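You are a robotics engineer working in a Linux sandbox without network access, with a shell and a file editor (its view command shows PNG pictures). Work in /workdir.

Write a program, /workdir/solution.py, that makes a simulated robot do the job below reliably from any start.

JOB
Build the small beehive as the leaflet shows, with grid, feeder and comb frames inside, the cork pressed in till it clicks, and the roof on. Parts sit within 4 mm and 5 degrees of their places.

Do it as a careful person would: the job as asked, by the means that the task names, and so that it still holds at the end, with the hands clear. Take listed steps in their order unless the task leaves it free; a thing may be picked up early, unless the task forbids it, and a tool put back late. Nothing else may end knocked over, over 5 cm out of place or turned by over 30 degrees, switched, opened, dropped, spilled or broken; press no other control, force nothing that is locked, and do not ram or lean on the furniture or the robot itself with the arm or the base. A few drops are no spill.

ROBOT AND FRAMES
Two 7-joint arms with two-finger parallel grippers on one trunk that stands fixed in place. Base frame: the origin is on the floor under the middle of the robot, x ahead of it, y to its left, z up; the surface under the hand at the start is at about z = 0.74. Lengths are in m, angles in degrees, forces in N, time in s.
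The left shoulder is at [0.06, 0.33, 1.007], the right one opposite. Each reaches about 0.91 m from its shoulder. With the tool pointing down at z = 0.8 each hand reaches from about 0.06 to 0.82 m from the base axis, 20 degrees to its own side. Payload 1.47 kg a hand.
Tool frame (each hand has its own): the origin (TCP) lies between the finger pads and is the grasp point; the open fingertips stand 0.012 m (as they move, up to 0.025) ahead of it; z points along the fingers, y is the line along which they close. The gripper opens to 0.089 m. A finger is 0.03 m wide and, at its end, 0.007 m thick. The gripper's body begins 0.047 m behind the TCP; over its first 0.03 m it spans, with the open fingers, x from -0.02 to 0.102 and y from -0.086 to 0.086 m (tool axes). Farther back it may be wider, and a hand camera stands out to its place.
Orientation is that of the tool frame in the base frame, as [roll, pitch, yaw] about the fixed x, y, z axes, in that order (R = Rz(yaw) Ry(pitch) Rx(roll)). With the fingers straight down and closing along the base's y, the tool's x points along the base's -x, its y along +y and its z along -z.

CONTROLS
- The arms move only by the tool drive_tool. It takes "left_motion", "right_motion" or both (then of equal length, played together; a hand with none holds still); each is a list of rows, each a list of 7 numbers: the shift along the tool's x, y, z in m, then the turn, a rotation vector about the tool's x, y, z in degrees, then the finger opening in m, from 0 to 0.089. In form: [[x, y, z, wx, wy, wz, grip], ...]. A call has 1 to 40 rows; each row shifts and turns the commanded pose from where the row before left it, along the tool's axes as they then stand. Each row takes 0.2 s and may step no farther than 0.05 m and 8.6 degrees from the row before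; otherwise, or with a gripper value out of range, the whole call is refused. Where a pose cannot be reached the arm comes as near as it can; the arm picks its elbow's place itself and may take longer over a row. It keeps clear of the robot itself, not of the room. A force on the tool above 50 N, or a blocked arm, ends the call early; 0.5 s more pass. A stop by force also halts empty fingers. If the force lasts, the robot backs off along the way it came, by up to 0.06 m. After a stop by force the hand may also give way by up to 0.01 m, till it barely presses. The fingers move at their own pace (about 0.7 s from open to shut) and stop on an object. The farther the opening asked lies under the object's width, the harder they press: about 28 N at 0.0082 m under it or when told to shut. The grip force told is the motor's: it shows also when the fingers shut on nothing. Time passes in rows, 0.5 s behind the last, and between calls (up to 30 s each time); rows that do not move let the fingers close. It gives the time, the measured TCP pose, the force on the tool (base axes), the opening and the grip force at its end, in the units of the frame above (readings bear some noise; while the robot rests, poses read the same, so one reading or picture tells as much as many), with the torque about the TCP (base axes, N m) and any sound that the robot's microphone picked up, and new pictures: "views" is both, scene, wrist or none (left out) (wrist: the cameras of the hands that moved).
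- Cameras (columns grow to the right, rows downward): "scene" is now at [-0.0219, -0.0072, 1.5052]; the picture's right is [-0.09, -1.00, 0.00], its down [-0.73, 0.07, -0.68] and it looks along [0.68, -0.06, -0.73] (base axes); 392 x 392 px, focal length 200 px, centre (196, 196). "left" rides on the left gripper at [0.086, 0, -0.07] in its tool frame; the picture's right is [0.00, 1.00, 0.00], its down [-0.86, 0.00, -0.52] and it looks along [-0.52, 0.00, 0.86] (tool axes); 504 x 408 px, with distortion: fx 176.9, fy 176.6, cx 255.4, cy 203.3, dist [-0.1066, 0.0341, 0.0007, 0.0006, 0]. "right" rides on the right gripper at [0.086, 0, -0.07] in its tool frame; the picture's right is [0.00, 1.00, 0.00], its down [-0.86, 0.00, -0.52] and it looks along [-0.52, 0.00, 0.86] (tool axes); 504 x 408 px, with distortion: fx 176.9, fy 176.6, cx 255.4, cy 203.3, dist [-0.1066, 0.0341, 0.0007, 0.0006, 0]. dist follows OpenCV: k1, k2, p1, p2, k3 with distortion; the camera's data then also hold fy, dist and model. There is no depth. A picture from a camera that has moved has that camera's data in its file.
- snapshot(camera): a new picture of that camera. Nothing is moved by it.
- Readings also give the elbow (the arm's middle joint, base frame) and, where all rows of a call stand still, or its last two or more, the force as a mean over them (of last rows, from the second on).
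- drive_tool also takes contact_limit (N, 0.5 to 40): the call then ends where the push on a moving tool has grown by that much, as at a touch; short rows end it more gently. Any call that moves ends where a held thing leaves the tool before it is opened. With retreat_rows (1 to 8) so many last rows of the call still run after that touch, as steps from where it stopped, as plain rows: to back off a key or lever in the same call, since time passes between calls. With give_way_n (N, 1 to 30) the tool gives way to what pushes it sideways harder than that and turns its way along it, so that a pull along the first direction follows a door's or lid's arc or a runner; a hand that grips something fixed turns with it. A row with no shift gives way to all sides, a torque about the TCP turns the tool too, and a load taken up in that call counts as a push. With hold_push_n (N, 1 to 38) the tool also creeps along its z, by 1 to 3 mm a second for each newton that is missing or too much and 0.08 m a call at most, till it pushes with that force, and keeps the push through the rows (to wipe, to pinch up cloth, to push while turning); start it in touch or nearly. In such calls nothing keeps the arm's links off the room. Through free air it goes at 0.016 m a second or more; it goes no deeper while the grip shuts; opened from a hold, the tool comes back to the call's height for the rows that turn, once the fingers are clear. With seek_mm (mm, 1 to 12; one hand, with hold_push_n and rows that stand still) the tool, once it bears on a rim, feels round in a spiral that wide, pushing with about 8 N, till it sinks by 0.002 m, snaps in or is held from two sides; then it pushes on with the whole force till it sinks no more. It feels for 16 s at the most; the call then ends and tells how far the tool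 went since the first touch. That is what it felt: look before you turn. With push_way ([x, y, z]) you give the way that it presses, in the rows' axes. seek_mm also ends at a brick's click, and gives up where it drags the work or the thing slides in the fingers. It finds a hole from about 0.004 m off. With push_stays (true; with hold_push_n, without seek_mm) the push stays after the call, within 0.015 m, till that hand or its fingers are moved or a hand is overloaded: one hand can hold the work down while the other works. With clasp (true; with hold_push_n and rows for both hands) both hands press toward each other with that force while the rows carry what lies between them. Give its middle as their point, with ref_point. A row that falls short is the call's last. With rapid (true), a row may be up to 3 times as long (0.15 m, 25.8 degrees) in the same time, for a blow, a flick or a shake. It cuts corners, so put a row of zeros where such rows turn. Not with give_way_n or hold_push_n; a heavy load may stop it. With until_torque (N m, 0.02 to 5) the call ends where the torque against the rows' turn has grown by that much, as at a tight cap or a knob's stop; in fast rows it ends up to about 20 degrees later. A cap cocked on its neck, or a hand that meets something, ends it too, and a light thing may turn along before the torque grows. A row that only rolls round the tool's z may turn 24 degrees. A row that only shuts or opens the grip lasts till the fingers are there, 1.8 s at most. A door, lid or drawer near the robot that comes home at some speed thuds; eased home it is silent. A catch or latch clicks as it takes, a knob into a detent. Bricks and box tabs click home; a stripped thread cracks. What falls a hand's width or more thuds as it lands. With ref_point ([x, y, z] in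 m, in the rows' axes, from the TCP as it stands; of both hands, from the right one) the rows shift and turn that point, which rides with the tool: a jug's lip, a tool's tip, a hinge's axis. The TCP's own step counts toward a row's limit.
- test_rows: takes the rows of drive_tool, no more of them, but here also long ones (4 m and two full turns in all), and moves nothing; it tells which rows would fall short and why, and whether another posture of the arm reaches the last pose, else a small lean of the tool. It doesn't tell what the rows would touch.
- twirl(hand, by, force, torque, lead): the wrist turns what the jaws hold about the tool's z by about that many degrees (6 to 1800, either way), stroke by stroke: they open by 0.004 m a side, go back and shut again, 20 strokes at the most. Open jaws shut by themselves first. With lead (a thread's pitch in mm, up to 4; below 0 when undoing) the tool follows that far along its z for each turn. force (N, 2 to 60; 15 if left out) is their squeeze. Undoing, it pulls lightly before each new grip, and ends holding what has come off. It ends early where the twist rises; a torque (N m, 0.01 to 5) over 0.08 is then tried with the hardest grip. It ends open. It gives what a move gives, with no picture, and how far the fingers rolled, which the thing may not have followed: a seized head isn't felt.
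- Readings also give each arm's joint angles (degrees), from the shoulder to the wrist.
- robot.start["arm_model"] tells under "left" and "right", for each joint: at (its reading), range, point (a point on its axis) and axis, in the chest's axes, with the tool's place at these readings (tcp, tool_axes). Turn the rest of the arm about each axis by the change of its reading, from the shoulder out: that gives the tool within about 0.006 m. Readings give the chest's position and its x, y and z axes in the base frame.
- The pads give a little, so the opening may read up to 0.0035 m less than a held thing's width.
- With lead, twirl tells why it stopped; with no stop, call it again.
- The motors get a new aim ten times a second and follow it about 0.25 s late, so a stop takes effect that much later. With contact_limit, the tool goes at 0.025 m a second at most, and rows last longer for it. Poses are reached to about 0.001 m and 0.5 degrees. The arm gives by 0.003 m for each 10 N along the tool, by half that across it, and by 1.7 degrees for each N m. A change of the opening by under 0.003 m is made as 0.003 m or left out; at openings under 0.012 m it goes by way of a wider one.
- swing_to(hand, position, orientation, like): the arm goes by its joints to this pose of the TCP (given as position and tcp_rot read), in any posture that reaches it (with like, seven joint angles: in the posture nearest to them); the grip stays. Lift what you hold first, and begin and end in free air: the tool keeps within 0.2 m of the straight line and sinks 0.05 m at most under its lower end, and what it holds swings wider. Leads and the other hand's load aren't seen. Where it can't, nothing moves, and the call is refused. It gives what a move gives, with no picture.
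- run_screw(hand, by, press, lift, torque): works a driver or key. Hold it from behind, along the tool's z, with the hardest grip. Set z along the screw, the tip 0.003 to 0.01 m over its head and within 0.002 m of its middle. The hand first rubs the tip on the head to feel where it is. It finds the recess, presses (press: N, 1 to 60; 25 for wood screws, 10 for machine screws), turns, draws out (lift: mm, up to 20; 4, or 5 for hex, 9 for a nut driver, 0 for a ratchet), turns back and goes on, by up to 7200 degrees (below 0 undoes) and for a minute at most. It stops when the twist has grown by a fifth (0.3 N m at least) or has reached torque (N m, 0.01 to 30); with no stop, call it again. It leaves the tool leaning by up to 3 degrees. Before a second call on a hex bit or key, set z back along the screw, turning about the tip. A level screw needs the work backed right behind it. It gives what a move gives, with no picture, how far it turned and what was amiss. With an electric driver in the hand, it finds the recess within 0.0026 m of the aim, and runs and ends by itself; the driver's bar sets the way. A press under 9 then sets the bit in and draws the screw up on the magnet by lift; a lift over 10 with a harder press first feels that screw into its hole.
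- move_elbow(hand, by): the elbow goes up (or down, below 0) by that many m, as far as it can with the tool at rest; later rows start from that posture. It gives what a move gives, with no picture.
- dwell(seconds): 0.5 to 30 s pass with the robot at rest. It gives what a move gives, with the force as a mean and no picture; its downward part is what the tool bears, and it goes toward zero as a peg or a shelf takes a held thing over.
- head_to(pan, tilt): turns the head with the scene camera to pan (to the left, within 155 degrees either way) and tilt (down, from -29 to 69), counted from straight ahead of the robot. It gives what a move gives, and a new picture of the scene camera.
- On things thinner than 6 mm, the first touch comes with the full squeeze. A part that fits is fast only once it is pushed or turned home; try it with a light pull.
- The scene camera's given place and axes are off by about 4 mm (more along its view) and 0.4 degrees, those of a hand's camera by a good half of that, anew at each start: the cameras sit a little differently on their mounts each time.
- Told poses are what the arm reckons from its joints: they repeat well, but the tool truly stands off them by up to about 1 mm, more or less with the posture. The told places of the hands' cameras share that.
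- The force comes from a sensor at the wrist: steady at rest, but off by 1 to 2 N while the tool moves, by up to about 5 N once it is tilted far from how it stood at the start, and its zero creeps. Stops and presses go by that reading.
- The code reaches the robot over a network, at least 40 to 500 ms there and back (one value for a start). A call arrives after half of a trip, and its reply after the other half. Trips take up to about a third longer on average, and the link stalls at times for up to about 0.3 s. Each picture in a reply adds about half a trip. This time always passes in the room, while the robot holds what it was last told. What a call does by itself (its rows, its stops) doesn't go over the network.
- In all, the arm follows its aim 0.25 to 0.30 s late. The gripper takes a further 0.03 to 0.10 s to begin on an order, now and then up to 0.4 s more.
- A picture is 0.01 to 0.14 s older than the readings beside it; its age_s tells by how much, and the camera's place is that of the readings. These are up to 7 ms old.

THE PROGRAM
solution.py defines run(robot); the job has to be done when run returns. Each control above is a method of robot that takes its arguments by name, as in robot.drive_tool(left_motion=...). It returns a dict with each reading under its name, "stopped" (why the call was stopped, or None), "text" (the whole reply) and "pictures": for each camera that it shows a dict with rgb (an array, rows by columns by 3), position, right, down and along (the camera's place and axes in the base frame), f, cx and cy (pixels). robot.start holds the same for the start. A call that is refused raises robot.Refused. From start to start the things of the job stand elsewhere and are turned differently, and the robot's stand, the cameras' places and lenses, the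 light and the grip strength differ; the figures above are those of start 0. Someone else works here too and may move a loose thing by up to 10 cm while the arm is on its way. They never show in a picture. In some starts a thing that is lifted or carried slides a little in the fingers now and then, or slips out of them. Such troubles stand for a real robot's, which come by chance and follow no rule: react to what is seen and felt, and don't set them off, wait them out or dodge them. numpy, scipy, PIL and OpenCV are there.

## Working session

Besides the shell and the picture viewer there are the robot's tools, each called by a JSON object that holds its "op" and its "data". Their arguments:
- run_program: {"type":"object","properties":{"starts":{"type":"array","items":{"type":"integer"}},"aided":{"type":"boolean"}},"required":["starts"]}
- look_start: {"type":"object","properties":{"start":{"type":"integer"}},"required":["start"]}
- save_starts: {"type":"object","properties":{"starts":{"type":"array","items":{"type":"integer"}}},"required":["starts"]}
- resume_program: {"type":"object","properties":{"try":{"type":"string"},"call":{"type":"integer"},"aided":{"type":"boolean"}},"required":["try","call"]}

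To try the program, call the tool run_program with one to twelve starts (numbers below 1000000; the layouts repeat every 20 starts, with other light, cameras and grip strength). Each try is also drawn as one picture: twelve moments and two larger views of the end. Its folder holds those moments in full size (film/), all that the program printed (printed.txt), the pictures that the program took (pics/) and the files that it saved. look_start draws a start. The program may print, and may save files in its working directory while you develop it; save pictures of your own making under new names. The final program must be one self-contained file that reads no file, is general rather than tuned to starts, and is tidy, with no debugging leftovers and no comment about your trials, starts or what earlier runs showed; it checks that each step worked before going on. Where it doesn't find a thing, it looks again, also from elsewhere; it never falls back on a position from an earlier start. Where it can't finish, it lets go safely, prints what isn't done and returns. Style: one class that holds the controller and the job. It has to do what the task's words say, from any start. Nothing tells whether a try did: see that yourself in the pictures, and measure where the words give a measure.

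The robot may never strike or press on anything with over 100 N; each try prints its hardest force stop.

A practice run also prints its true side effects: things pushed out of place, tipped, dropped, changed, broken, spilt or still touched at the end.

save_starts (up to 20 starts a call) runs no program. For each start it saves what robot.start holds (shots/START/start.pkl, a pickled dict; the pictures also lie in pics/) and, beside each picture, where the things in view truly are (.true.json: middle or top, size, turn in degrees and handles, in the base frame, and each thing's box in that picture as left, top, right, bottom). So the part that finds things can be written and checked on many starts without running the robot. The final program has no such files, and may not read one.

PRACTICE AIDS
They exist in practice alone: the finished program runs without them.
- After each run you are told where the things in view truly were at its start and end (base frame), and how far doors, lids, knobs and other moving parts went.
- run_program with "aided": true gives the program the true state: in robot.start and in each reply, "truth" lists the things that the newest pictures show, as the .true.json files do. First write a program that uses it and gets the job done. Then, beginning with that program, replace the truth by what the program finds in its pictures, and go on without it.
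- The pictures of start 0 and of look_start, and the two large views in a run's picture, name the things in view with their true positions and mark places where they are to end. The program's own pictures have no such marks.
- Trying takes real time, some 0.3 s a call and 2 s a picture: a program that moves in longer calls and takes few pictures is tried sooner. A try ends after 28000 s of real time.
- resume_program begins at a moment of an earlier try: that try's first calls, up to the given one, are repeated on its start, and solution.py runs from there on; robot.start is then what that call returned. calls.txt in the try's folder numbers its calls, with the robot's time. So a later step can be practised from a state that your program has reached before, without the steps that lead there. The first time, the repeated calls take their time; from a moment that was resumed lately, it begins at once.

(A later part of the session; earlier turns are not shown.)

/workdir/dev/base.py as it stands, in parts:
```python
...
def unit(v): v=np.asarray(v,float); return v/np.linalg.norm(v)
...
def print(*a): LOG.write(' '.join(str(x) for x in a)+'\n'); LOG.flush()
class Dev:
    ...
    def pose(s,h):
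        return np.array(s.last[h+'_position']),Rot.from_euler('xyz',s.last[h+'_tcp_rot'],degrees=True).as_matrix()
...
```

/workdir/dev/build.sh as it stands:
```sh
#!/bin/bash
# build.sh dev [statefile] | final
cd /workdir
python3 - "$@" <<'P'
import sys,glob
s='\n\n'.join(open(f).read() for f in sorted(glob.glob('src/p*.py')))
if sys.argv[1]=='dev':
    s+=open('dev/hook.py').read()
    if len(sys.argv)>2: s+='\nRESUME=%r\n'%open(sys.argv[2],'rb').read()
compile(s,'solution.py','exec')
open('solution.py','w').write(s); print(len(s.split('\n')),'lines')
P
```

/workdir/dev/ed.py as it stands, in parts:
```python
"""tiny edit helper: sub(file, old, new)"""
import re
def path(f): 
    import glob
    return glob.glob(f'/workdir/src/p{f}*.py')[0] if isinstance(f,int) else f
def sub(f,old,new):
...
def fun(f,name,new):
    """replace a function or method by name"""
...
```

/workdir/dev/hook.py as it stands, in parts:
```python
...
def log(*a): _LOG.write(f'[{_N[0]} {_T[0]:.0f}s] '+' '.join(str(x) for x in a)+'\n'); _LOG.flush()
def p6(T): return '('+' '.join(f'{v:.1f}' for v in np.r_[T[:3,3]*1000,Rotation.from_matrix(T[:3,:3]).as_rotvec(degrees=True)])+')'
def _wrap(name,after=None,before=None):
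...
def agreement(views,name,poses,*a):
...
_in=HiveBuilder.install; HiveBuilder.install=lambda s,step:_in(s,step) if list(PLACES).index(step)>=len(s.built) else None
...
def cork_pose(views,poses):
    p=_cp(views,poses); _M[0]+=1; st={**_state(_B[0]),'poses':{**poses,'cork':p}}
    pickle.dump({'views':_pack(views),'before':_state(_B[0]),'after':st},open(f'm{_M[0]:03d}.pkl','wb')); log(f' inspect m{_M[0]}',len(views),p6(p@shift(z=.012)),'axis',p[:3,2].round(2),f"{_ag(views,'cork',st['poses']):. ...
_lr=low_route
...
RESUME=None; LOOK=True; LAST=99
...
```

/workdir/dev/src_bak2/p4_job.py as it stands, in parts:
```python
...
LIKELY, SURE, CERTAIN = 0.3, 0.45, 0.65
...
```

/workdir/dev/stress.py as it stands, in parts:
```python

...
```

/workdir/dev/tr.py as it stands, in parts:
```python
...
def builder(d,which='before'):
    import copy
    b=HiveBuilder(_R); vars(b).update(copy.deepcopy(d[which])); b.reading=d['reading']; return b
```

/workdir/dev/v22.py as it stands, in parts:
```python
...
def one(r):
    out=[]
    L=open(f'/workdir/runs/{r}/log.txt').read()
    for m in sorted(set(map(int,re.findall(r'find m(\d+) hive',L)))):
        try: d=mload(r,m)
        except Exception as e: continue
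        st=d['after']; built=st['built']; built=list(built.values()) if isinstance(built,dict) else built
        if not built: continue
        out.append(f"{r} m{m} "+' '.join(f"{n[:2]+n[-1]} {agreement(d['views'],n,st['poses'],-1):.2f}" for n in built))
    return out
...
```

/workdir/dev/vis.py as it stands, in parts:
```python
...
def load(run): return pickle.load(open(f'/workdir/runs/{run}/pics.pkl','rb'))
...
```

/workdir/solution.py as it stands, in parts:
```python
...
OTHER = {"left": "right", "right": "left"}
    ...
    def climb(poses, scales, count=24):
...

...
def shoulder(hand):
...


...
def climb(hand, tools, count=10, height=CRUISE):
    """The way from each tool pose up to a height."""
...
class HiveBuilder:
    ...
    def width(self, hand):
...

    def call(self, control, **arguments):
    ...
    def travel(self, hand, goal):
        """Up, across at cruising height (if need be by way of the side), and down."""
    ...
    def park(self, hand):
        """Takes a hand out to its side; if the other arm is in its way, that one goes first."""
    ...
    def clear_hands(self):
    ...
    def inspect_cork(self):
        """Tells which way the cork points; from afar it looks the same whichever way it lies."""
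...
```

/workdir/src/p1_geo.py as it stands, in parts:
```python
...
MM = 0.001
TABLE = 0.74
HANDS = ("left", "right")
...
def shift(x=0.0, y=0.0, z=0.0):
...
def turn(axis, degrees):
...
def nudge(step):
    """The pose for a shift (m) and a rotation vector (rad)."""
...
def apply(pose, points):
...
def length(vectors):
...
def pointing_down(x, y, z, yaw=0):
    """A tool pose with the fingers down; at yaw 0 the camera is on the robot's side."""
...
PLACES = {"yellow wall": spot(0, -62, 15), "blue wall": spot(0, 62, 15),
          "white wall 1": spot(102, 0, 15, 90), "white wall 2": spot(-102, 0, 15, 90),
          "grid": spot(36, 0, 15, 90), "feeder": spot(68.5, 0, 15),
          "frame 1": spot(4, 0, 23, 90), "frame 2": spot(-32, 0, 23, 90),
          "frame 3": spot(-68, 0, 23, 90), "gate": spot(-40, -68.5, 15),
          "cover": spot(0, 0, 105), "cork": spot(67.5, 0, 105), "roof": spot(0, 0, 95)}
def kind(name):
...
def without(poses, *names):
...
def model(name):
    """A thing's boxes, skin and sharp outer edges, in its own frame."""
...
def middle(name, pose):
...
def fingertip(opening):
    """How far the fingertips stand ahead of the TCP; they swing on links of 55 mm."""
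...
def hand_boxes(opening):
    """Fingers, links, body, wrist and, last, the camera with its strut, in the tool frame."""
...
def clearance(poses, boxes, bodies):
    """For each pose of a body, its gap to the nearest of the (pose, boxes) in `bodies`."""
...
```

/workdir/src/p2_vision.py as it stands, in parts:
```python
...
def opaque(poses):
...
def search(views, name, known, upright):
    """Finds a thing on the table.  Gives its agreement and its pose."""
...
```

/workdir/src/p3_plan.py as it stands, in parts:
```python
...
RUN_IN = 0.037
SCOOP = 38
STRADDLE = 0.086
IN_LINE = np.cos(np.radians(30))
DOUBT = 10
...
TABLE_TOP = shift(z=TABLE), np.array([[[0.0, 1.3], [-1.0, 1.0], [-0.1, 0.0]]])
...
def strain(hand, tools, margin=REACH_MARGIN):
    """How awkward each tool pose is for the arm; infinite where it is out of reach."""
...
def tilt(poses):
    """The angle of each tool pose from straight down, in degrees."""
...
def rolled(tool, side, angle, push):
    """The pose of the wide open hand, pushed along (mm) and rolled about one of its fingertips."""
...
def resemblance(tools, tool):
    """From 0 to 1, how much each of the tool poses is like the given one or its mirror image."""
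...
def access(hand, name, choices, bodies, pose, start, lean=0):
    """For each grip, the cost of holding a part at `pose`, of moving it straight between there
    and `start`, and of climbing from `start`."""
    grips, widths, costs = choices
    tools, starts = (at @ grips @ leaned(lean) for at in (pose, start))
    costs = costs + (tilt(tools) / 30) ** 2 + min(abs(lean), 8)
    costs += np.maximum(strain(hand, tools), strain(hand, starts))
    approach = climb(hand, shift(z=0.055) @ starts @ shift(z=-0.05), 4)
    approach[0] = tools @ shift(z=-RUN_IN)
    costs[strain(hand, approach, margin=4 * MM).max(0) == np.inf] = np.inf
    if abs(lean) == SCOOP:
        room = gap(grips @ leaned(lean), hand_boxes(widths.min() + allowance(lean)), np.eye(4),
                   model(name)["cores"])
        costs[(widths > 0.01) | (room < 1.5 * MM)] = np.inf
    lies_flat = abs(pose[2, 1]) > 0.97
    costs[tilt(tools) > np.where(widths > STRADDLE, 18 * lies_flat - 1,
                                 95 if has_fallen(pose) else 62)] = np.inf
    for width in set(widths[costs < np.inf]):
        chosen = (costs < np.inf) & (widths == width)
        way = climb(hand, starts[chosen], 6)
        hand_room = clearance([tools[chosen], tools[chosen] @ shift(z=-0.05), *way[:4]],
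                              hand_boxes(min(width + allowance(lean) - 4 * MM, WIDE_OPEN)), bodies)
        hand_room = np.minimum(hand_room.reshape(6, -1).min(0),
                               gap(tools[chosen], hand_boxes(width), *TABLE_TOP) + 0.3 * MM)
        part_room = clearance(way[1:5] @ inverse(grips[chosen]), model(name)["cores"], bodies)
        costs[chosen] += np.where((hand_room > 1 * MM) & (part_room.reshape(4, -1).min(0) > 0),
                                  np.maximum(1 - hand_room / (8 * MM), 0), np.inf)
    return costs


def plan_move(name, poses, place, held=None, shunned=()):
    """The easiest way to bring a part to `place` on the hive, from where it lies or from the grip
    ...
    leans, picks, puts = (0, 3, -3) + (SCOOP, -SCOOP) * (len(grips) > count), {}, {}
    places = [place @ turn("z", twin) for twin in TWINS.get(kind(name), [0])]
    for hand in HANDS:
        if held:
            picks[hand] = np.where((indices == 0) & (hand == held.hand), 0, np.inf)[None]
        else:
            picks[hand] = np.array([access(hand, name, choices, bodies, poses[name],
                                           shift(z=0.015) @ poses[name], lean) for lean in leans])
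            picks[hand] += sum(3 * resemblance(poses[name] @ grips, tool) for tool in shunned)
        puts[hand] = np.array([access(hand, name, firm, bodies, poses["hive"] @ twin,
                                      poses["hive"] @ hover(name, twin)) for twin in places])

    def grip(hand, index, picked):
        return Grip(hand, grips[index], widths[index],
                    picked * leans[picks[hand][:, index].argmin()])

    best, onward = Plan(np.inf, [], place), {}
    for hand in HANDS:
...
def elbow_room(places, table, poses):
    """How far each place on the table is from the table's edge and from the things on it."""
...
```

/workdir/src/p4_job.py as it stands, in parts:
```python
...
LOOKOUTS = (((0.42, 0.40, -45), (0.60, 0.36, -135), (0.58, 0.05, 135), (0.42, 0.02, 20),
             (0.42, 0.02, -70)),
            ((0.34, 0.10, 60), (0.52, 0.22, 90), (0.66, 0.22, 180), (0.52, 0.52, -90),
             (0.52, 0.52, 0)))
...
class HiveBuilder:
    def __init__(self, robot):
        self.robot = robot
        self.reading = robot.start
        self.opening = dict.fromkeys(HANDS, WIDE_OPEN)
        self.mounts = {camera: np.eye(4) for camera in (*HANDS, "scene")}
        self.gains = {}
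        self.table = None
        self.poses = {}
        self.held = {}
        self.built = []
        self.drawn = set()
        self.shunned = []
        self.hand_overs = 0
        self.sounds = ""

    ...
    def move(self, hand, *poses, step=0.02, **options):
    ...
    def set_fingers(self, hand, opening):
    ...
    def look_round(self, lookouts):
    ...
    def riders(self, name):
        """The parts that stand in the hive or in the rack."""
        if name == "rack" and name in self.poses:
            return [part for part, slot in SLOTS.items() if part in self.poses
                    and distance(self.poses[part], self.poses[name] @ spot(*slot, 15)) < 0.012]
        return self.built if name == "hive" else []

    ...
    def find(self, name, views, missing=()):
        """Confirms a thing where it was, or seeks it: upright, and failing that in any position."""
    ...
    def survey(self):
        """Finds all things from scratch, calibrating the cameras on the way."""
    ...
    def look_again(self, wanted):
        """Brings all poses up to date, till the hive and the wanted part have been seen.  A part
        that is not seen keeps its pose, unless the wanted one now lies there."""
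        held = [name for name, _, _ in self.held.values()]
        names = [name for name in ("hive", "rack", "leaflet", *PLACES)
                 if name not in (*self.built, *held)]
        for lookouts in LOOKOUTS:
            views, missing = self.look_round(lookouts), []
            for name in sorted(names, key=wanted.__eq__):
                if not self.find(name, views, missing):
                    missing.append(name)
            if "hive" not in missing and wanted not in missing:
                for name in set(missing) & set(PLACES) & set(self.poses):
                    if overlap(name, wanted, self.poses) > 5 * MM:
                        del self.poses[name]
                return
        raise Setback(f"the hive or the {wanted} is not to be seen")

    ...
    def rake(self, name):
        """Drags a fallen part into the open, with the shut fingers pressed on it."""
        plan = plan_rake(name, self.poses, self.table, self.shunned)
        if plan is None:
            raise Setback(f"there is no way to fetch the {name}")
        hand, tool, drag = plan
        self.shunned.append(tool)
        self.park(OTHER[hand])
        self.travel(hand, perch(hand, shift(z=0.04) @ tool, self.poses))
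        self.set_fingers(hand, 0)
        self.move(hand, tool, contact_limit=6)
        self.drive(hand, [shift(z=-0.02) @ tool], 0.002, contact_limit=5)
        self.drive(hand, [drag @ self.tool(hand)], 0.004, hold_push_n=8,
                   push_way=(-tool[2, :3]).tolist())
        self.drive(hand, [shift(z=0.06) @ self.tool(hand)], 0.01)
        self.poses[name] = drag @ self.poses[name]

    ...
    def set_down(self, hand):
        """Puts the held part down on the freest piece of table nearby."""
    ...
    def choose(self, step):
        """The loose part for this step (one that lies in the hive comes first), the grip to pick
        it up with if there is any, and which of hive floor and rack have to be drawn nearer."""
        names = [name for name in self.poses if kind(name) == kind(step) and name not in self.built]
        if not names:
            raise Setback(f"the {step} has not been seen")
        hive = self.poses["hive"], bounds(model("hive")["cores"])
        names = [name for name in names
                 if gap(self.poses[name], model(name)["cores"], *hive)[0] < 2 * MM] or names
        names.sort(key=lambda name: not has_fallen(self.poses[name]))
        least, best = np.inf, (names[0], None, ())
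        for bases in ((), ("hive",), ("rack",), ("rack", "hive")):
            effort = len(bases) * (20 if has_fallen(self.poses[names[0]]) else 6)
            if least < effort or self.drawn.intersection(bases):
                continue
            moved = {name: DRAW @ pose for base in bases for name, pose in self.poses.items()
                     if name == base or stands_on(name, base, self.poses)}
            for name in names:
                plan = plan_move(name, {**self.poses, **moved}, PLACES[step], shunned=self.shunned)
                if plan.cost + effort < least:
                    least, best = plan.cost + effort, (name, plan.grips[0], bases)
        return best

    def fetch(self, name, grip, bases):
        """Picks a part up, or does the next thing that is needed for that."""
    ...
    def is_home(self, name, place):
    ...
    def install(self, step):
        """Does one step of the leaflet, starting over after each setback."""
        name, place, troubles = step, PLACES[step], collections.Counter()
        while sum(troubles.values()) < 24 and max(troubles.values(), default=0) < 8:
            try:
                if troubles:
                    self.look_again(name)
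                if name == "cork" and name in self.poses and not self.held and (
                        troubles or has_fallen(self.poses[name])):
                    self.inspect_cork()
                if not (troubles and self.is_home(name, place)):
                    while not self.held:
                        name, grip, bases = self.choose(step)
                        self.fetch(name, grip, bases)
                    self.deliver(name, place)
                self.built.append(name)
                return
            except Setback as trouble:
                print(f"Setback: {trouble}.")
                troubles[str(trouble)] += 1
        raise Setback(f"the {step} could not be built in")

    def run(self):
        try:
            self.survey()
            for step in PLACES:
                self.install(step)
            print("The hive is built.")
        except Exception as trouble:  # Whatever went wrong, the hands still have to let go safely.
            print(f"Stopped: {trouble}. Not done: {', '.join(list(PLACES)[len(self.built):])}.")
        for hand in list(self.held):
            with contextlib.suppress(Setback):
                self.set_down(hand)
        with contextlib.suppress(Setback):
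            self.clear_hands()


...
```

```bash
cd /workdir/dev; diff -rq ../src src_bak16; cat > /tmp/e1.py <<'E'
from ed import *
sub(4,"        self.built = []\n","        self.built = {}\n")
sub(4,'return self.built if name == "hive" else []','return list(self.built.values()) if name == "hive" else []')
sub(4,'if name not in (*self.built, *held)]','if name not in (*self.riders("hive"), *held)]')
sub(4,'''                        del self.poses[name]
                return
''','''                        del self.poses[name]
                return views
''')
sub(4,'''        names = [name for name in self.poses if kind(name) == kind(step) and name not in self.built]
''','''        names = [name for name in without(self.poses, *self.riders("hive"))
                 if kind(name) == kind(step)]
''')
sub(4,'''                self.built.append(name)
                return
''','''                self.built[step] = name
                return sum(troubles.values())
''')
sub(4,'''"""Does one step of the leaflet, starting over after each setback."""''','''"""Does one step of the leaflet, starting over after each setback; gives their number."""''')
fun(4,'run','') if False else None
sub(4,'''    def run(self):
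        try:
            self.survey()
            for step in PLACES:
                self.install(step)
            print("The hive is built.")
        except Exception as trouble:  # Whatever went wrong, the hands still have to let go safely.
            print(f"Stopped: {trouble}. Not done: {', '.join(list(PLACES)[len(self.built):])}.")
''','''    def review(self, last):
        """Strikes off the steps whose parts have been knocked out of the hive during the last
        one.  A lid that has been put on too early is taken off again."""
        views = self.look_again("hive")
        knocked = [step for step, name in without(self.built, last).items()
                   if agreement(views, name, self.poses, CERTAIN) < LIKELY
                   and not (self.find(name, views) and self.is_home(name, PLACES[step]))]
        self.built = without(self.built, *knocked)
        if knocked and last in ("cover", "roof"):
            del self.built[last]
            self.fetch(*self.choose(last))
            for hand in list(self.held):
                self.set_down(hand)

    def steps_left(self):
        return [step for step in PLACES if step not in self.built]

    def run(self):
        try:
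            self.survey()
            for _ in range(2 * len(PLACES)):
                for step in self.steps_left()[:1]:
                    if self.install(step):
                        self.review(step)
        except Exception as trouble:  # Whatever went wrong, the hands still have to let go safely.
            print(f"Stopped: {trouble}.")
        print(f"Not done: {', '.join(self.steps_left())}." if self.steps_left()
              else "The hive is built.")
''')
sub(3,'''            picks[hand] += sum(3 * resemblance(poses[name] @ grips, tool) for tool in shunned)
''','''            failures = sum(resemblance(poses[name] @ grips, tool) for tool in shunned)
            picks[hand] += np.where(failures < 2.5, 3 * failures, np.inf)
''')
sub(3,'''    lies_flat = abs(pose[2, 1]) > 0.97
''','''    for index in np.flatnonzero((widths > STRADDLE) & (costs < np.inf)):
        costs[index] += strain(hand, np.array([rolled(tools[index], np.sign(grips[index, 2, 1]), *way)
                                               for way in ((8, -5), (-8, 10))])).max()
    lies_flat = abs(pose[2, 1]) > 0.97
''')
E
python3 /tmp/e1.py; grep -n "built" hook.py stress.py ../src/p4_job.py | cut -c1-170; awk 'length>100{print FILENAME": "FNR}' ../src/*.py
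```

```text
hook.py:67:    if len(s.built)>LAST: raise Setback('enough')
hook.py:70:_in=HiveBuilder.install; HiveBuilder.install=lambda s,step:_in(s,step) if list(PLACES).index(step)>=len(s.built) else None
hook.py:92:        vars(b).update(pickle.loads(RESUME)); HiveBuilder.survey=lambda s:(s.look_again(list(PLACES)[len(s.built)]),len(s.built)==11 and s.inspect_cork()) if L
hook.py:95:    log('END',b.built,'cpu',round(time.process_time()),'stack',_X.get('stack'))
stress.py:6:    k=len(s.built); name=s.held[h][0]
../src/p4_job.py:8:# The parts, already built in, that guide a part to its place.
../src/p4_job.py:37:        self.built = []
../src/p4_job.py:215:        return self.built if name == "hive" else []
../src/p4_job.py:306:                 if name not in (*self.built, *held)]
../src/p4_job.py:555:        names = [name for name in self.poses if kind(name) == kind(step) and name not in self.built]
../src/p4_job.py:619:                self.built.append(name)
../src/p4_job.py:624:        raise Setback(f"the {step} could not be built in")
../src/p4_job.py:631:            print("The hive is built.")
../src/p4_job.py:633:            print(f"Stopped: {trouble}. Not done: {', '.join(list(PLACES)[len(self.built):])}.")Traceback (most recent call last):
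  File "/tmp/e1.py", line 1, in <module>
    from ed import *
ModuleNotFoundError: No module named 'ed'
```

```bash
cd /workdir/dev; export PYTHONPATH=.:$PYTHONPATH; python3 - <<'E'
s=open('/tmp/e1.py').read()
a=s.index("sub(4,'''                        del self.poses[name]"); b=s.index("sub(4,'''        names = [name for name in self.poses if kind")
s=s[:a]+s[b:]
old=s[s.index('        views = self.look_again("hive")\n'):s.index('        self.built = without(self.built, *knocked)')]
s=s.replace(old,'''        knocked = []
        with contextlib.suppress(Blocked):
            views = self.look_round(LOOKOUTS[0])
            if self.find("hive", views):
                knocked = [step for step, name in without(self.built, last).items()
                           if agreement(views, name, self.poses, CERTAIN) < LIKELY
                           and not (self.find(name, views) and self.is_home(name, PLACES[step]))]
''')
s=s.replace('''        costs[index] += strain(hand, np.array([rolled(tools[index], np.sign(grips[index, 2, 1]), *way)
                                               for way in ((8, -5), (-8, 10))])).max()
''','''        first = shift(z=0.02) @ rolled(tools[index], np.sign(grips[index, 2, 1]), 8, -5)
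        last = rolled(tools[index], np.sign(grips[index, 2, 1]), -8, 10)
        costs[index] += strain(hand, np.array([first, last]), margin=4 * MM).max() / 4
''')
open('/tmp/e1.py','w').write(s)
E
python3 /tmp/e1.py
python3 - <<'E'
from ed import *
sub('/workdir/dev/hook.py',"_in=HiveBuilder.install; HiveBuilder.install=lambda s,step:_in(s,step) if list(PLACES).index(step)>=len(s.built) else None\n","_wrap('review',lambda s,r,c,step:log('REVIEW',step,'left',s.steps_left()))\n")
sub('/workdir/dev/hook.py',"vars(b).update(pickle.loads(RESUME)); ","vars(b).update(pickle.loads(RESUME)); b.built=b.built if isinstance(b.built,dict) else dict(zip(PLACES,b.built)); ")
sub('/workdir/dev/hook.py',"log('END',b.built,","log('END',list(b.built.values()),")
sub('/workdir/dev/tr.py',"b.reading=d['reading']; return b","b.reading=d['reading']; b.built=b.built if isinstance(b.built,dict) else dict(zip(PLACES,b.built)); return b")
E
awk 'length>100{print FILENAME": "FNR}' ../src/*.py; sed -n '/def review/,$p' ../src/p4_job.py; cat t4.py | head -20
```

```text
    def review(self, last):
        """Strikes off the steps whose parts have been knocked out of the hive during the last
        one.  A lid that has been put on too early is taken off again."""
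        knocked = []
        with contextlib.suppress(Blocked):
            views = self.look_round(LOOKOUTS[0])
            if self.find("hive", views):
                knocked = [step for step, name in without(self.built, last).items()
                           if agreement(views, name, self.poses, CERTAIN) < LIKELY
                           and not (self.find(name, views) and self.is_home(name, PLACES[step]))]
        self.built = without(self.built, *knocked)
        if knocked and last in ("cover", "roof"):
            del self.built[last]
            self.fetch(*self.choose(last))
            for hand in list(self.held):
                self.set_down(hand)

    def steps_left(self):
        return [step for step in PLACES if step not in self.built]

    def run(self):
        try:
            self.survey()
            for _ in range(2 * len(PLACES)):
                for step in self.steps_left()[:1]:
                    if self.install(step):
                        self.review(step)
        except Exception as trouble:  # Whatever went wrong, the hands still have to let go safely.
            print(f"Stopped: {trouble}.")
        print(f"Not done: {', '.join(self.steps_left())}." if self.steps_left()
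              else "The hive is built.")
        for hand in list(self.held):
            with contextlib.suppress(Setback):
                self.set_down(hand)
        with contextlib.suppress(Setback):
            self.clear_hands()


def run(robot):
    HiveBuilder(robot).run()
from tr import *
GATES={4:([799.7,185.1,755.2],[-85.2,-89.3,-115.4]),9:([691.8,347.4,754.2],[-79.3,-84.6,-109.1]),11:([729.6,61.5,752.7],[103.5,-12.2,-92.5]),19:([640.4,221.4,744.5],[66.5,-3,-9.7])}
def world(s):
    th=sum([json.load(open(f'/workdir/shots/{s}/pics/000_{c}.true.json'))['things'] for c in('scene','right','left')],[])
    T=truth_poses(th); T['rack']=T['grid']@inverse(spot(-74,-66,15)); T['rack'][2,3]=TABLE
    T.update({k:T['rack']@spot(*v,15) for k,v in SLOTS.items()})
    if 'leaflet' not in T: T['leaflet']=shift(*T['hive'][:3,3])@shift(0.2)@turn('z',-90)@shift(0,-.018-.076)@turn('x',-30)
    if s in GATES: T['gate']=nudge([*np.array(GATES[s][0])*MM,*np.radians(GATES[s][1])])@shift(*-model('gate')['middle'])
    return T
if __name__=='__main__':
  for s in map(int,sys.argv[1:]):
    T=world(s); t0=time.time(); line=f'{s}: '; left=list(PLACES)
    for slot,place in PLACES.items():
        c=[n for n in left if kind(n)==kind(slot) and n in T]
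        if not c: continue
        pl={n:plan_move(n,T,place) for n in c}; n=min(pl,key=lambda n:pl[n].cost); p=pl[n]; left.remove(n)
        line+=f'{n[:2]}{n[-1]} {p.cost:.1f} '+'>'.join(f'{g.hand[0]}{tilt(at@g.pose):.0f}'+(f'w{g.width*1000:.0f}' if n=='gate' else '')+('L' if g.lean else '') for g,at in zip(p.grips,(T[n],T['hive']@p.place)))+'|'
        T[n]=T['hive']@p.place
    print(line,round(time.time()-t0),flush=True)
```

```bash
cd /workdir/dev; export OMP_NUM_THREADS=1 OPENBLAS_NUM_THREADS=1 PYTHONPATH=.:$PYTHONPATH
cat > v23.py <<'E'
"""first look after each drop: where the part lay and what was planned (from logs)"""
import glob,re,collections
T=collections.defaultdict(list)
for d in sorted(glob.glob('/workdir/runs/0[2-9]*')):
    try: L=open(d+'/log.txt').read().split('\n')
    except OSError: continue
    for i,l in enumerate(L):
        m=re.search(r'SETBACK the (.*) (has left the fingers|was dropped on purpose)',l)
        if not m: continue
        n=m[1]; pos=None; plans=[]
        for x in L[i+1:]:
            f=re.search(rf'find m(\d+) {n} (True|False) *(\([^)]*\))?',x)
            if f and not plans: pos=f
            p=re.search(rf' plan {n} (\S+)',x)
            if p: plans.append(float(p[1]))
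            if ('SETBACK' in x or ' took ' in x or 'STEP' in x): break
        T[n.rstrip(' 123')].append((d[-12:].strip('/s'),'N' if 'left' in m[2] else 'F',pos and pos[1],pos and pos[3] and ' '.join(v.split('.')[0] for v in pos[3][1:].split()[:3]),min(plans,default=None),x.split('] ')[-1][:34] if ' took ' not in x else 'ok'))
for n,v in T.items():
    print(n,len(v),'natural',sum(e[1]=='N' for e in v),'not ok at once:')
    for e in v:
        if e[-1]!='ok': print('   ',*e)
E
python3 v23.py
```

```text
yellow wall 7 natural 5 not ok at once:
    020_start0 N 4 622 -35 799 5.5 SETBACK the fingers have met somet
    020_start5 N 4 559 88 799 8.1 SETBACK the fingers have missed th
    033_start0 F 4 628 -37 799 4.3 SETBACK the fingers have met somet
feeder 17 natural 3 not ok at once:
    053_start515 F 29 249 -157 767 6.4 SETBACK swing_to was refused: it f
    053_start516 F 40 374 -152 766 inf SETBACK the feeder lay where it co
    055_start526 F 33 None None SETBACK the hive or the feeder is 
frame 22 natural 11 not ok at once:
    020_start0 N 75 None None SETBACK the hive or the frame 1 is
    033_start5 F 55 522 -137 819 inf SETBACK there is no way to fetch t
cork 9 natural 3 not ok at once:
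    020_start11 N 73 603 -37 864 0.4 SETBACK the cork is not where it w
    024_start11 F 89 None None SETBACK the hive or the cork is no
    025_start3 F 70 None None SETBACK the hive or the cork is no
    025_start8 F 78 None None SETBACK the hive or the cork is no
    025_start9 F 70 None None SETBACK the hive or the cork is no
    055_start533 F 82 774 39 754 inf SETBACK the cork lay where it coul
gate 33 natural 13 not ok at once:
    024_start11 F 67 735 -332 744 inf SETBACK the gate lay where it coul
    024_start3 F 49 509 -65 760 inf SETBACK the right hand was held up
    033_start2 F 79 672 56 749 inf SETBACK the gate lay where it coul
    033_start5 N 74 530 -34 749 inf SETBACK the gate lay where it coul
    053_start511 F 60 576 38 750 inf SETBACK the gate lay where it coul
    055_start529 N 62 819 245 753 inf SETBACK the gate lay where it coul
    055_start539 F 54 742 201 752 inf SETBACK the left hand was held up
cover 22 natural 7 not ok at once:
    024_start8 F 62 446 -292 754 inf SETBACK the cover lay where it cou
    024_start9 F 60 289 -175 755 inf SETBACK the cover lay where it cou
white wall 12 natural 2 not ok at once:
    033_start10 F 36 None None SETBACK the hive or the white wall
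    033_start2 F 27 622 82 764 inf SETBACK the white wall 2 lay where
    035_start11 F 17 None None SETBACK the hive or the white wall
    049_start315 N 19 529 100 771 12.3 SETBACK the fingers have missed th
roof 8 natural 4 not ok at once:
    030_start3 N 9 565 -490 790 0.0 SETBACK the roof is not where it w
    031_start3 F 5 None None SETBACK the hive or the roof is no
    033_start4 F 77 607 -376 772 inf SETBACK the roof lay where it coul
blue wall 5 natural 2 not ok at once:
    033_start10 F 9 583 207 767 inf SETBACK the blue wall lay where it
    035_start12 F 9 770 121 758 12.2 SETBACK the left hand was held up
grid 2 natural 1 not ok at once:
```

```bash
cd /workdir/dev; cat > v24.py <<'E'
"""natural slip-outs per grip of the gate"""
import glob,re,collections,sys
name=sys.argv[1]
N=collections.Counter(); S=collections.defaultdict(list)
for d in sorted(glob.glob('/workdir/runs/0[2-9]*')):
    try: L=open(d+'/log.txt').read().split('\n')
    except OSError: continue
    plan=None; cur=None
    for i,l in enumerate(L):
        p=re.search(rf' plan {name}[ 123]* \S+ (.*)',l)
        if p: plan=re.findall(r'(left|right) w(\d+) lean(\S+) \((\S+) (\S+) (\S+)',p[1])
        if re.search(rf' took {name}',l) and plan:
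            g=plan[0] if cur is None else plan[-1]; w=re.search(r' w (\S+)',l)[1]
            cur=(int(g[1]),round(float(g[4])/5)*5,round(float(g[5])/5)*5); N[cur]+=1; t0=int(re.search(r' (\d+)s\]',l)[1]); c0=l.split()[0]
        if 'SETBACK' in l or 'STEP' in l:
            if 'has left the fingers' in l and cur and name in l: S[cur].append(f"{d[-12:].strip('/s')}@{c0[1:]}+{int(re.search(r' (\d+)s\]',l)[1])-t0}s w{w}")
            cur=None
for k in sorted(N): print(k,N[k],*S[k])
E
python3 v24.py gate; awk -F'[][ ]' '$2>=519 && $2<=524 || $2>=562 && $2<=566' ../runs/055_start533/log.txt | cut -c1-230
```

```text
(3, 0, 0) 1
(3, 0, 5) 1
(3, 0, 10) 1
(3, 0, 15) 2 020_start5@534+5s w0.0029
(3, 0, 20) 1
(3, 0, 30) 23 045_start129@330+4s w0.0028 055_start529@478+4s w0.0029
(3, 0, 35) 1
(18, -40, 55) 3 052_start408@37+8s w0.0179
(18, -40, 70) 2 055_start533@564+3s w0.018
(18, -35, 65) 1 055_start533@521+9s w0.018
(18, -35, 75) 2
(18, -30, 55) 1
(18, -30, 75) 1
(18, -25, 75) 58 033_start5@691+14s w0.0181 037_start107@346+13s w0.018 049_start315@672+12s w0.0179
(18, -20, 75) 14
(44, -20, 20) 1
(44, -20, 30) 1
(44, -20, 35) 1
(44, -10, 5) 1
(44, 10, 35) 1
(44, 10, 45) 2
(44, 10, 50) 1
(44, 15, 20) 1
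(44, 15, 35) 1
(44, 15, 40) 6 052_start408@83+9s w0.0439 053_start516@854+8s w0.0441
(44, 15, 45) 3
(44, 15, 50) 9
(44, 15, 55) 5 033_start0@607+3s w0.044
(44, 15, 60) 1
(44, 15, 65) 1
(44, 20, 40) 2
(44, 20, 45) 3
(44, 20, 50) 2 022_start12@391+7s w0.0455
(44, 20, 55) 3
(44, 20, 60) 23
(66, 15, 35) 1
[519 1120s]  m63 ll | gate 0.93 (0.1 0.2 -0.2 0.1 -0.0 0.1) 
[520 1123s]    . drive l 3 {'contact_limit': 6} [0.5884, 0.5407, 0.7755] F [0.1, 0.3, 1.1] M [0.04, -0.04, 0.01] w 0.0276
[521 1124s]    . drive l 1  [0.5884, 0.5408, 0.7754] F [0.2, 0.2, 1.1] M [0.04, -0.03, -0.01] w 0.018
[521 1124s]  took gate w 0.018 force 28.4
[522 1125s]    . drive l 1 {'contact_limit': 15} [0.5887, 0.5405, 0.7908] F [0.2, 0.2, 0.8] M [0.04, -0.02, -0.02] w 0.018
[523 1128s]    . drive l 10  [0.5887, 0.5405, 0.9458] F [0.2, 0.5, 0.9] M [0.02, -0.03, -0.01] w 0.018
[523 1128s]  plan gate 4.2 left w18 lean0 (-0.0 -34.6 66.0 -90.7 -90.7 -52.4)
[523 1128s]  route 54
[524 1133s]    . drive l 40  [0.5461, 0.3405, 1.0126] F [-0.1, 0.3, 0.4] M [0.0, 0.0, -0.01] w 0.0
[524 1133s]   ! heard: thud / stopped in row 16 (left hand): the held thing left the tool; the commanded pose is now the measured one ['heard']
[524 1133s] SETBACK the gate has left the fingers
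[562 1222s]  m66 ll | gate 0.95 (0.2 0.3 -0.3 -0.0 -0.2 -0.6) 
[563 1225s]    . drive l 3 {'contact_limit': 6} [0.5396, 0.3712, 0.7993] F [0.1, 0.1, 0.5] M [0.05, 0.05, -0.02] w 0.0276
[564 1226s]    . drive l 1  [0.5396, 0.3713, 0.7995] F [0.1, -0.1, 0.6] M [0.08, 0.06, -0.01] w 0.018
[564 1226s]  took gate w 0.018 force 27.5
[565 1227s]    . drive l 1 {'contact_limit': 15} [0.5394, 0.3711, 0.8143] F [0.1, -0.1, 0.3] M [0.08, 0.04, -0.02] w 0.018
[566 1229s]    . drive l 10  [0.5392, 0.3717, 0.8993] F [0.1, -0.3, 0.3] M [0.09, 0.04, 0.0] w 0.0
[566 1229s]   ! stopped in row 7 (left hand): the held thing left the tool; the commanded pose is now the measured one []
[566 1229s] SETBACK the gate has left the fingers
```

```bash
cd /workdir/dev
cat > v25.py <<'E'
"""rakes: tool travel vs part travel"""
import glob,re,numpy as np
for d in sorted(glob.glob('/workdir/runs/0[2-9]*')):
    try: L=open(d+'/log.txt').read().split('\n')
    except OSError: continue
    out=[]
    for i,l in enumerate(L):
        m=re.search(r'SETBACK the (.*) lay where',l)
        if not m: continue
        n=m[1]; pos=lambda x:np.array(re.search(r'True \(([^)]*)\)',x)[1].split()[:3],float)
        a=[x for x in L[:i] if f' {n} True' in x and 'find' in x]; b=[x for x in L[i:] if f' {n} True' in x and 'find' in x]
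        k=max([j for j in range(i) if 'hold_push' in L[j]],default=0)
        if not(a and b and k): continue
        t=lambda x:np.array(eval(re.search(r'(\[[-\d., ]*\]) F',x)[1]))*1000
        out.append(f"{n[:5]}@{L[k].split()[0][1:]} {pos(a[-1]).round().astype(int)} {np.linalg.norm((pos(b[0])-pos(a[-1]))[:2]):.0f}/{np.linalg.norm((t(L[k])-t(L[k-1]))[:2]):.0f} z{t(L[k-1])[2]:.0f}>{t(L[k])[2]:.0f}")
    if out: print(d[-12:],*out[:5],sep=' | ')
E
python3 v25.py
```

```text
Traceback (most recent call last):
  File "/workdir/dev/v25.py", line 15, in <module>
    out.append(f"{n[:5]}@{L[k].split()[0][1:]} {pos(a[-1]).round().astype(int)} {np.linalg.norm((pos(b[0])-pos(a[-1]))[:2]):.0f}/{np.linalg.norm((t(L[k])-t(L[k-1]))[:2]):.0f} z{t(L[k-1])[2]:.0f}>{t(L[k])[2]:.0f}")
                                                                                                                                                          ~^^^^^^^^
  File "/workdir/dev/v25.py", line 14, in <lambda>
    t=lambda x:np.array(eval(re.search(r'(\[[-\d., ]*\]) F',x)[1]))*1000
                             ~~~~~~~~~~~~~~~~~~~~~~~~~~~~~~~~~^^^
TypeError: 'NoneType' object is not subscriptable
```

```bash
cd /workdir/dev; sed -i 's/^        out.append(f"{n\[:5\]}/        j=max(j for j in range(k) if "] F" in L[j])\n        out.append(f"{n[:5]}/; s/L\[k-1\]/L[j]/g' v25.py; python3 v25.py
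```

```text
/024_start11 | gate@573 [ 736 -333  745] 139/136 z781>780
s/024_start3 | gate@408 [510 -65 761] 1/136 z791>784 | gate@448 [509 -66 760] 3/135 z792>783 | gate@489 [506 -67 761] 1/135 z791>783
s/024_start8 | cover@500 [ 446 -293  755] 39/38 z790>790 | cover@539 [ 458 -330  754] 39/39 z790>790 | cover@578 [ 460 -291  754] 40/40 z790>790
s/024_start9 | cover@464 [ 290 -176  755] 99/99 z790>790 | cover@504 [ 367 -238  755] 39/40 z790>790 | cover@543 [ 384 -273  755] 39/40 z790>790
/033_start10 | blue @118 [584 207 768] 24/70 z800>800 | blue @203 [589 204 768] 31/39 z800>800
s/033_start2 | white@285 [623  83 764] 21/39 z798>799 | gate@758 [672  57 750] 84/139 z784>778 | gate@800 [588  55 752] 65/66 z768>767
s/033_start4 | roof@650 [ 607 -376  773] 33/37 z794>794 | roof@689 [ 581 -357  771] 36/37 z794>794 | roof@728 [ 544 -354  770] 41/41 z794>794
s/033_start5 | gate@736 [530 -34 750] 29/35 z786>787 | gate@818 [502 -30 750] 134/137 z788>788
045_start122 | cork@779 [ 514 -251  755] 24/40 z793>793 | cork@840 [ 523 -273  755] 23/41 z793>793
049_start315 | white@231 [521  99 772] 38/40 z802>799 | white@357 [521 130 772] 34/40 z802>799
053_start511 | gate@522 [577  39 750] 5/94 z788>779 | gate@562 [576  43 750] 2/140 z790>769 | gate@603 [575  41 751] 70/68 z791>790 | gate@643 [644  52 751] 34/37 z787>786 | gate@683 [677  60 751] 1/35 z787>782
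053_start516 | feede@393 [ 374 -152  766] 37/37 z817>817
055_start529 | gate@519 [819 245 754] 25/135 z790>769 | gate@560 [800 229 754] 13/135 z783>769 | gate@602 [793 219 754] 40/137 z788>769
055_start531 | white@200 [838 354 744] 98/99 z778>777
055_start533 | cork@748 [774  39 755] 27/97 z796>769 | cork@812 [778  66 752] 1/95 z790>768 | cork@877 [778  65 752] 3/96 z792>768 | cork@941 [777  62 752] 5/95 z790>768 | cork@1005 [781  64 752] 7/96 z791>768
055_start539 | gate@549 [758 205 752] 136/136 z772>772
```

```bash
cd /workdir/dev; export OMP_NUM_THREADS=1 OPENBLAS_NUM_THREADS=1 PYTHONPATH=.:$PYTHONPATH
python3 - <<'E'
from ed import *
fun(3,'plan_rake','''
def raking_poses(points):
    """Tool poses that have the lowest edge of their fingertips 12 mm over one of the points."""
    hands = np.array([pointing_down(0, 0, 0.012, yaw) @ turn("y", lean)
                      @ shift(x=0.015 * np.sign(lean), z=-fingertip(RAKE))
                      for yaw in range(0, 360, 30) for lean in (0, 22, -22, 44, -44)])
    return np.vstack([shift(*point) @ hands for point in points])


def plan_rake(name, poses, table, shunned):
    """A hand, its pose over a part, and a shift that drags the part into the open; or None.
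    The fingers would slide off a small part, so they rather go down behind that."""
    pose, others = poses[name], without(poses, name)
    points, normals, _, _ = model(name)["skin"]
    points, small = apply(pose, points), model(name)["size"].max() < 0.07
    tops = points[normals @ pose[2, :3] > 0.55]
    tops = tops[np.argsort(length(tops - tops.mean(0)))[:20:4]]
    ground = np.append(points.mean(0)[:2], max(points[:, 2].min(), TABLE))
    drags = np.array([(poses["hive"] @ turn("z", bearing))[:3, 0] * reach
                      for bearing in range(0, 360, 15) for reach in (0.04, 0.07, 0.1, 0.14)])
    ends = middle(name, pose) + drags
    flaws = (np.maximum(0.14 - elbow_room(ends, table, without(others, "rack")), 0)
             + length(drags) / 5 + np.maximum(length(ends[:, :2]) - 0.68, 0)) * 80
    least, best = np.inf, None
    for flaw, drag in zip(np.sort(flaws), drags[np.argsort(flaws)]):
        way = np.array([shift(*share * drag) for share in np.linspace(0, 1, 6)])
        if flaw > least or clearance(way[1:] @ pose, model(name)["cores"],
                                     opaque(others)).min() < -5 * MM:
            continue
        for behind in range(1 + small):
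            tools = raking_poses(ground - np.outer(np.arange(0.02, 0.07, 0.007), unit(drag))
                                 if behind else tops)
            costs = (np.array([strain(hand, way[::5, None] @ tools).max(0) for hand in HANDS])
                     + flaw + tilt(tools) / 25 + np.linspace(0, 1, len(tools))
                     + 5 * (small and not behind)
                     + sum(3 * resemblance(tools, tool) for tool in shunned))
            tools, costs = tools[costs.min(0) < least], costs[:, costs.min(0) < least]
            low = shift(z=-0.008) @ tools
            room = clearance(way[:, None] @ low, hand_boxes(RAKE), opaque(others))
            room = np.minimum(room.reshape(6, -1).min(0), clearance(
                low, hand_boxes(RAKE), [(pose, model(name)["boxes"])] * behind + [TABLE_TOP]))
            costs[:, room < 3 * MM] = np.inf
            if costs.min(initial=np.inf) < least:
                side, index = np.unravel_index(costs.argmin(), costs.shape)
                least, best = costs.min(), (HANDS[side], tools[index], shift(*drag))
    return best
''')
sub(3,"SCOOP = 38\n","SCOOP = 38\nRAKE = 0.013\n")
sub(4,'''"""Drags a fallen part into the open, with the shut fingers pressed on it."""''','''"""Drags a fallen part into the open, with the fingertips pressed on it or behind it."""''')
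sub(4,'''        self.set_fingers(hand, 0)
        self.move(hand, tool, contact_limit=6)
''','''        self.set_fingers(hand, RAKE)
        self.move(hand, tool, contact_limit=6)
''')
E
cat > v26.py <<'E'
"""rake plans on recorded cases: v26.py RUN:call:name .. (state files before the next look_again)"""
from tr import *
import re
from multiprocessing import Pool
def one(a):
    r,c,name=a.split(':'); name=name.replace('_',' ')
    L=open(f'/workdir/runs/{r}/log.txt').read().split('\n')
    k=[i for i,l in enumerate(L) if l.startswith(f'[{c} ')][0]
    f=[l for l in L[:k] if 'find' in l and f' {name} True' in l][-1]; m=re.search(r'find m(\d+)',f)[1]
    st=pickle.load(open(f'/workdir/runs/{r}/m{int(m):03d}.pkl','rb'))['after']; P=st['poses']
    ins=[l for l in L[:k] if ' inspect m' in l and int(re.search(r'inspect m(\d+)',l)[1])>int(m)]
    v=np.array(re.search(r'True \(([^)]*)\)',f)[1].split(),float)
    P[name]=nudge([*v[:3]*MM,*np.radians(v[3:])])@shift(*-model(name)['middle'])
    if ins: P=pickle.load(open(f"/workdir/runs/{r}/m{int(re.search(r'inspect m(\d+)',ins[-1])[1]):03d}.pkl",'rb'))['after']['poses']
    t=time.process_time(); p=plan_rake(name,P,st['table'],[]); t=time.process_time()-t
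    step=[s for s in PLACES if kind(s)==kind(name)][0]
    out=f"{a} at {(middle(name,P[name])*1000).round()} now {plan_move(name,P,PLACES[step]).cost:.1f} "
    if p is None: return out+'NONE'
    h,tool,drag=p; tip=(tool@shift(z=fingertip(RAKE)))[:3,3]
    Q={**P,name:drag@P[name]}
    return out+f"{h} tilt {tilt(tool):.0f} tip {((tip-middle(name,P[name]))*1000).round()} drag {(drag[:2,3]*1000).round()} after {plan_move(name,Q,PLACES[step]).cost:.1f} {t:.0f}s"
if __name__=='__main__':
    with Pool(2) as P:
        for x in P.imap(one,sys.argv[1:]): print(x,flush=True)
E
timeout 560 python3 v26.py 055_start529:{519,560,602,637}:gate 055_start533:{748,812}:cork 053_start511:{522,683}:gate 055_start539:549:gate 033_start2:758:gate 033_start5:736:gate 045_start122:779:cork 053_start516:393:feeder 055_start531:200:white_wall_2 033_start10:118:blue_wall 033_start4:650:roof
```

```text
055_start529:519:gate at [819. 245. 754.] now inf left tilt 44 tip [64.  8.  9.] drag [-139.  -17.] after 7.3 0s
055_start529:560:gate at [800. 229. 755.] now inf left tilt 44 tip [42. 13.  8.] drag [-130.  -52.] after 7.6 0s
055_start529:602:gate at [793. 219. 754.] now inf left tilt 44 tip [60. 20.  8.] drag [-130.  -52.] after 7.1 0smultiprocessing.pool.RemoteTraceback: 
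"""
Traceback (most recent call last):
  File "/workdir/dev/v26.py", line 8, in one
    k=[i for i,l in enumerate(L) if l.startswith(f'[{c} ')][0]
      ~~~~~~~~~~~~~~~~~~~~~~~~~~~~~~~~~~~~~~~~~~~~~~~~~~~~~^^^
IndexError: list index out of range
"""

The above exception was the direct cause of the following exception:

Traceback (most recent call last):
  File "/workdir/dev/v26.py", line 24, in <module>
    for x in P.imap(one,sys.argv[1:]): print(x,flush=True)
             ~~~~~~^^^^^^^^^^^^^^^^^^
IndexError: list index out of range
```

```bash
cd /workdir/dev; export OMP_NUM_THREADS=1 OPENBLAS_NUM_THREADS=1 PYTHONPATH=.:$PYTHONPATH
timeout 560 python3 v26.py 055_start529:664:gate 055_start533:{748,812}:cork 053_start511:{522,683}:gate 055_start539:549:gate 033_start2:758:gate 033_start5:736:gate 045_start122:779:cork 053_start516:393:feeder 055_start531:200:white_wall_2 033_start10:118:blue_wall 033_start4:650:roof 2>&1 | tail -16; grep -E 'find m62' ../runs/055_start529/log.txt
```

```text
055_start529:664:gate at [774. 184. 754.] now inf left tilt 22 tip [-18.  45.   4.] drag [ 15. -37.] after inf 3s
055_start533:748:cork at [774.  39. 755.] now inf left tilt 44 tip [ 25. -45.  11.] drag [-35.  61.] after inf 1s
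055_start533:812:cork at [778.  67. 752.] now inf left tilt 22 tip [15.  1. 30.] drag [-97.  26.] after 6.7 1s
053_start511:522:gate at [577.  39. 750.] now 14.5 left tilt 44 tip [ 72. -17.  13.] drag [-100.    9.] after 7.0 1s
053_start511:683:gate at [677.  60. 751.] now 10.2 left tilt 22 tip [ 72. -17.   8.] drag [-40.   4.] after 10.2 0s
055_start539:549:gate at [758. 205. 752.] now inf left tilt 44 tip [ 51. -33.  10.] drag [-120.   72.] after 12.4 0s
033_start2:758:gate at [672.  57. 750.] now inf left tilt 44 tip [ 58. -13.  13.] drag [-40.   3.] after 13.2 1s
033_start5:736:gate at [530. -34. 750.] now inf right tilt 22 tip [ 66. -15.   8.] drag [-140.   -0.] after 6.0 1s
045_start122:779:cork at [ 516. -250.  754.] now 6.2 right tilt 0 tip [-14.  31.   1.] drag [ 18. -36.] after 6.9 0s
053_start516:393:feeder at [ 374. -152.  766.] now inf left tilt 0 tip [-10.  -5.  38.] drag [-39.  -9.] after 10.6 0s
055_start531:200:white_wall_2 at [838. 354. 744.] now inf left tilt 22 tip [14.  5. 22.] drag [-59. -81.] after inf 0s
033_start10:118:blue_wall at [584. 207. 768.] now inf left tilt 0 tip [-3.  5. 20.] drag [58. 39.] after 14.4 0s
033_start4:650:roof at [ 607. -376.  773.] now 5.8 right tilt 0 tip [1. 8. 7.] drag [-40.   3.] after 5.8 0s
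[512 1070s]  find m62 hive True (508.5 -44.2 809.0 -0.0 -0.0 -98.0) 0.86
[512 1070s]  find m62 rack True (488.3 300.2 771.5 -0.0 -0.0 -100.0) 0.84
[512 1070s]  find m62 leaflet True (792.7 -34.9 875.1 -23.3 24.5 -90.8) 0.96
[512 1070s]  find m62 cover True (389.5 -364.2 752.0 0.0 0.0 -70.1) 0.88
[512 1070s]  find m62 cork True (667.0 -23.8 752.0 -0.0 -0.0 -135.5) 0.87
[512 1070s]  find m62 roof True (593.9 -382.8 774.5 0.0 0.0 92.3) 0.79
[512 1070s]  find m62 gate True (819.2 245.1 753.9 -2.4 -94.9 -57.0) 0.66
```

```bash
cd /workdir/dev; export OMP_NUM_THREADS=1 OPENBLAS_NUM_THREADS=1 PYTHONPATH=.:$PYTHONPATH
python3 - <<'E'
from ed import *
sub(3,'''    flaws = (np.maximum(0.14 - elbow_room(ends, table, without(others, "rack")), 0)
             + length(drags) / 5 + np.maximum(length(ends[:, :2]) - 0.68, 0)) * 80
''','''    reach = np.min([length((ends - shoulder(hand))[:, :2]) for hand in HANDS], axis=0)
    flaws = (np.maximum(0.14 - elbow_room(ends, table, without(others, "rack")), 0)
             + length(drags) / 5 + np.maximum(reach - 0.66, 0)) * 80
''')
sub(3,'''* reach
                      for bearing in range(0, 360, 15) for reach in (0.04, 0.07, 0.1, 0.14)])''','''* far
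                      for bearing in range(0, 360, 15) for far in (0.04, 0.07, 0.1, 0.14)])''')
E
cat > rk.py <<'E'

# rake experiment (dev only): small parts are dropped at awkward places and fetched again
def _drop(s,r):
    (h,(name,in_hand,_)),=s.held.items(); others=without(s.poses,name)
    d=np.min([length((s.table-shoulder(x))[:,:2]) for x in HANDS],axis=0)
    edge=elbow_room(s.table,s.table,{'hive':shift(9)@s.poses['hive']}); near=elbow_room(s.table,s.table+0,without(others,'leaflet'))
    lf=elbow_room(s.table,s.table,{'leaflet':s.poses['leaflet']}) if 'leaflet' in s.poses else edge
    ok=s.table[(edge>.11)&(lf>.05)&(near>.02)&(((d>.70)&(d<.78))|((near<.045)&(d>.6)&(d<.78)))]
    for _ in range(4000):
        p=ok[r.integers(len(ok))]; t=pointing_down(0,0,0,r.uniform(0,360))@turn('y',r.uniform(-55,55))@turn('z',r.uniform(0,360))
        t=shift(*p+[0,0,.07]-middle(name,t@in_hand))@t
        if strain(h,climb(h,t,4,1.1),margin=.01).max()<2 and clearance(climb(h,t,4),hand_boxes(.06),opaque(others)+[TABLE_TOP]).min()>.015: break
    else: log('no drop place'); t=s.tool(h)
    s.park(OTHER[h]); s.travel(h,t); s.held.clear(); log('FORCED DROP',name,p6(s.poses[name]))
    s.set_fingers(h,s.width(h)+0.012); s.call('dwell',seconds=1.0)
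def _get(s,name):
    for k in range(6):
        try:
            s.look_again(name)
            if name=='cork': s.inspect_cork()
            while not s.held: s.fetch(*s.choose(name))
            return k
        except Setback: pass
    return None
def _run(s):
    r=np.random.default_rng(int(abs(s.robot.start['left_position'][0])*1e4)); s.survey(); res=[]
    for name in ('gate','cork'):
        try:
            while not s.held: s.fetch(*s.choose(name))
            for _ in range(2):
                _drop(s,r); k=_get(s,name); res.append((name,k)); log('RESULT',name,k)
                if k is None: break
            for h in list(s.held): s.set_down(h)
            s.clear_hands()
        except Setback: 
            res.append((name,'setback'))
            for h in list(s.held): s.set_down(h)
    print(res)
HiveBuilder.run=_run
E
cd ..; dev/build.sh dev; cat dev/rk.py >> solution.py
```

```text
2145 lines
```

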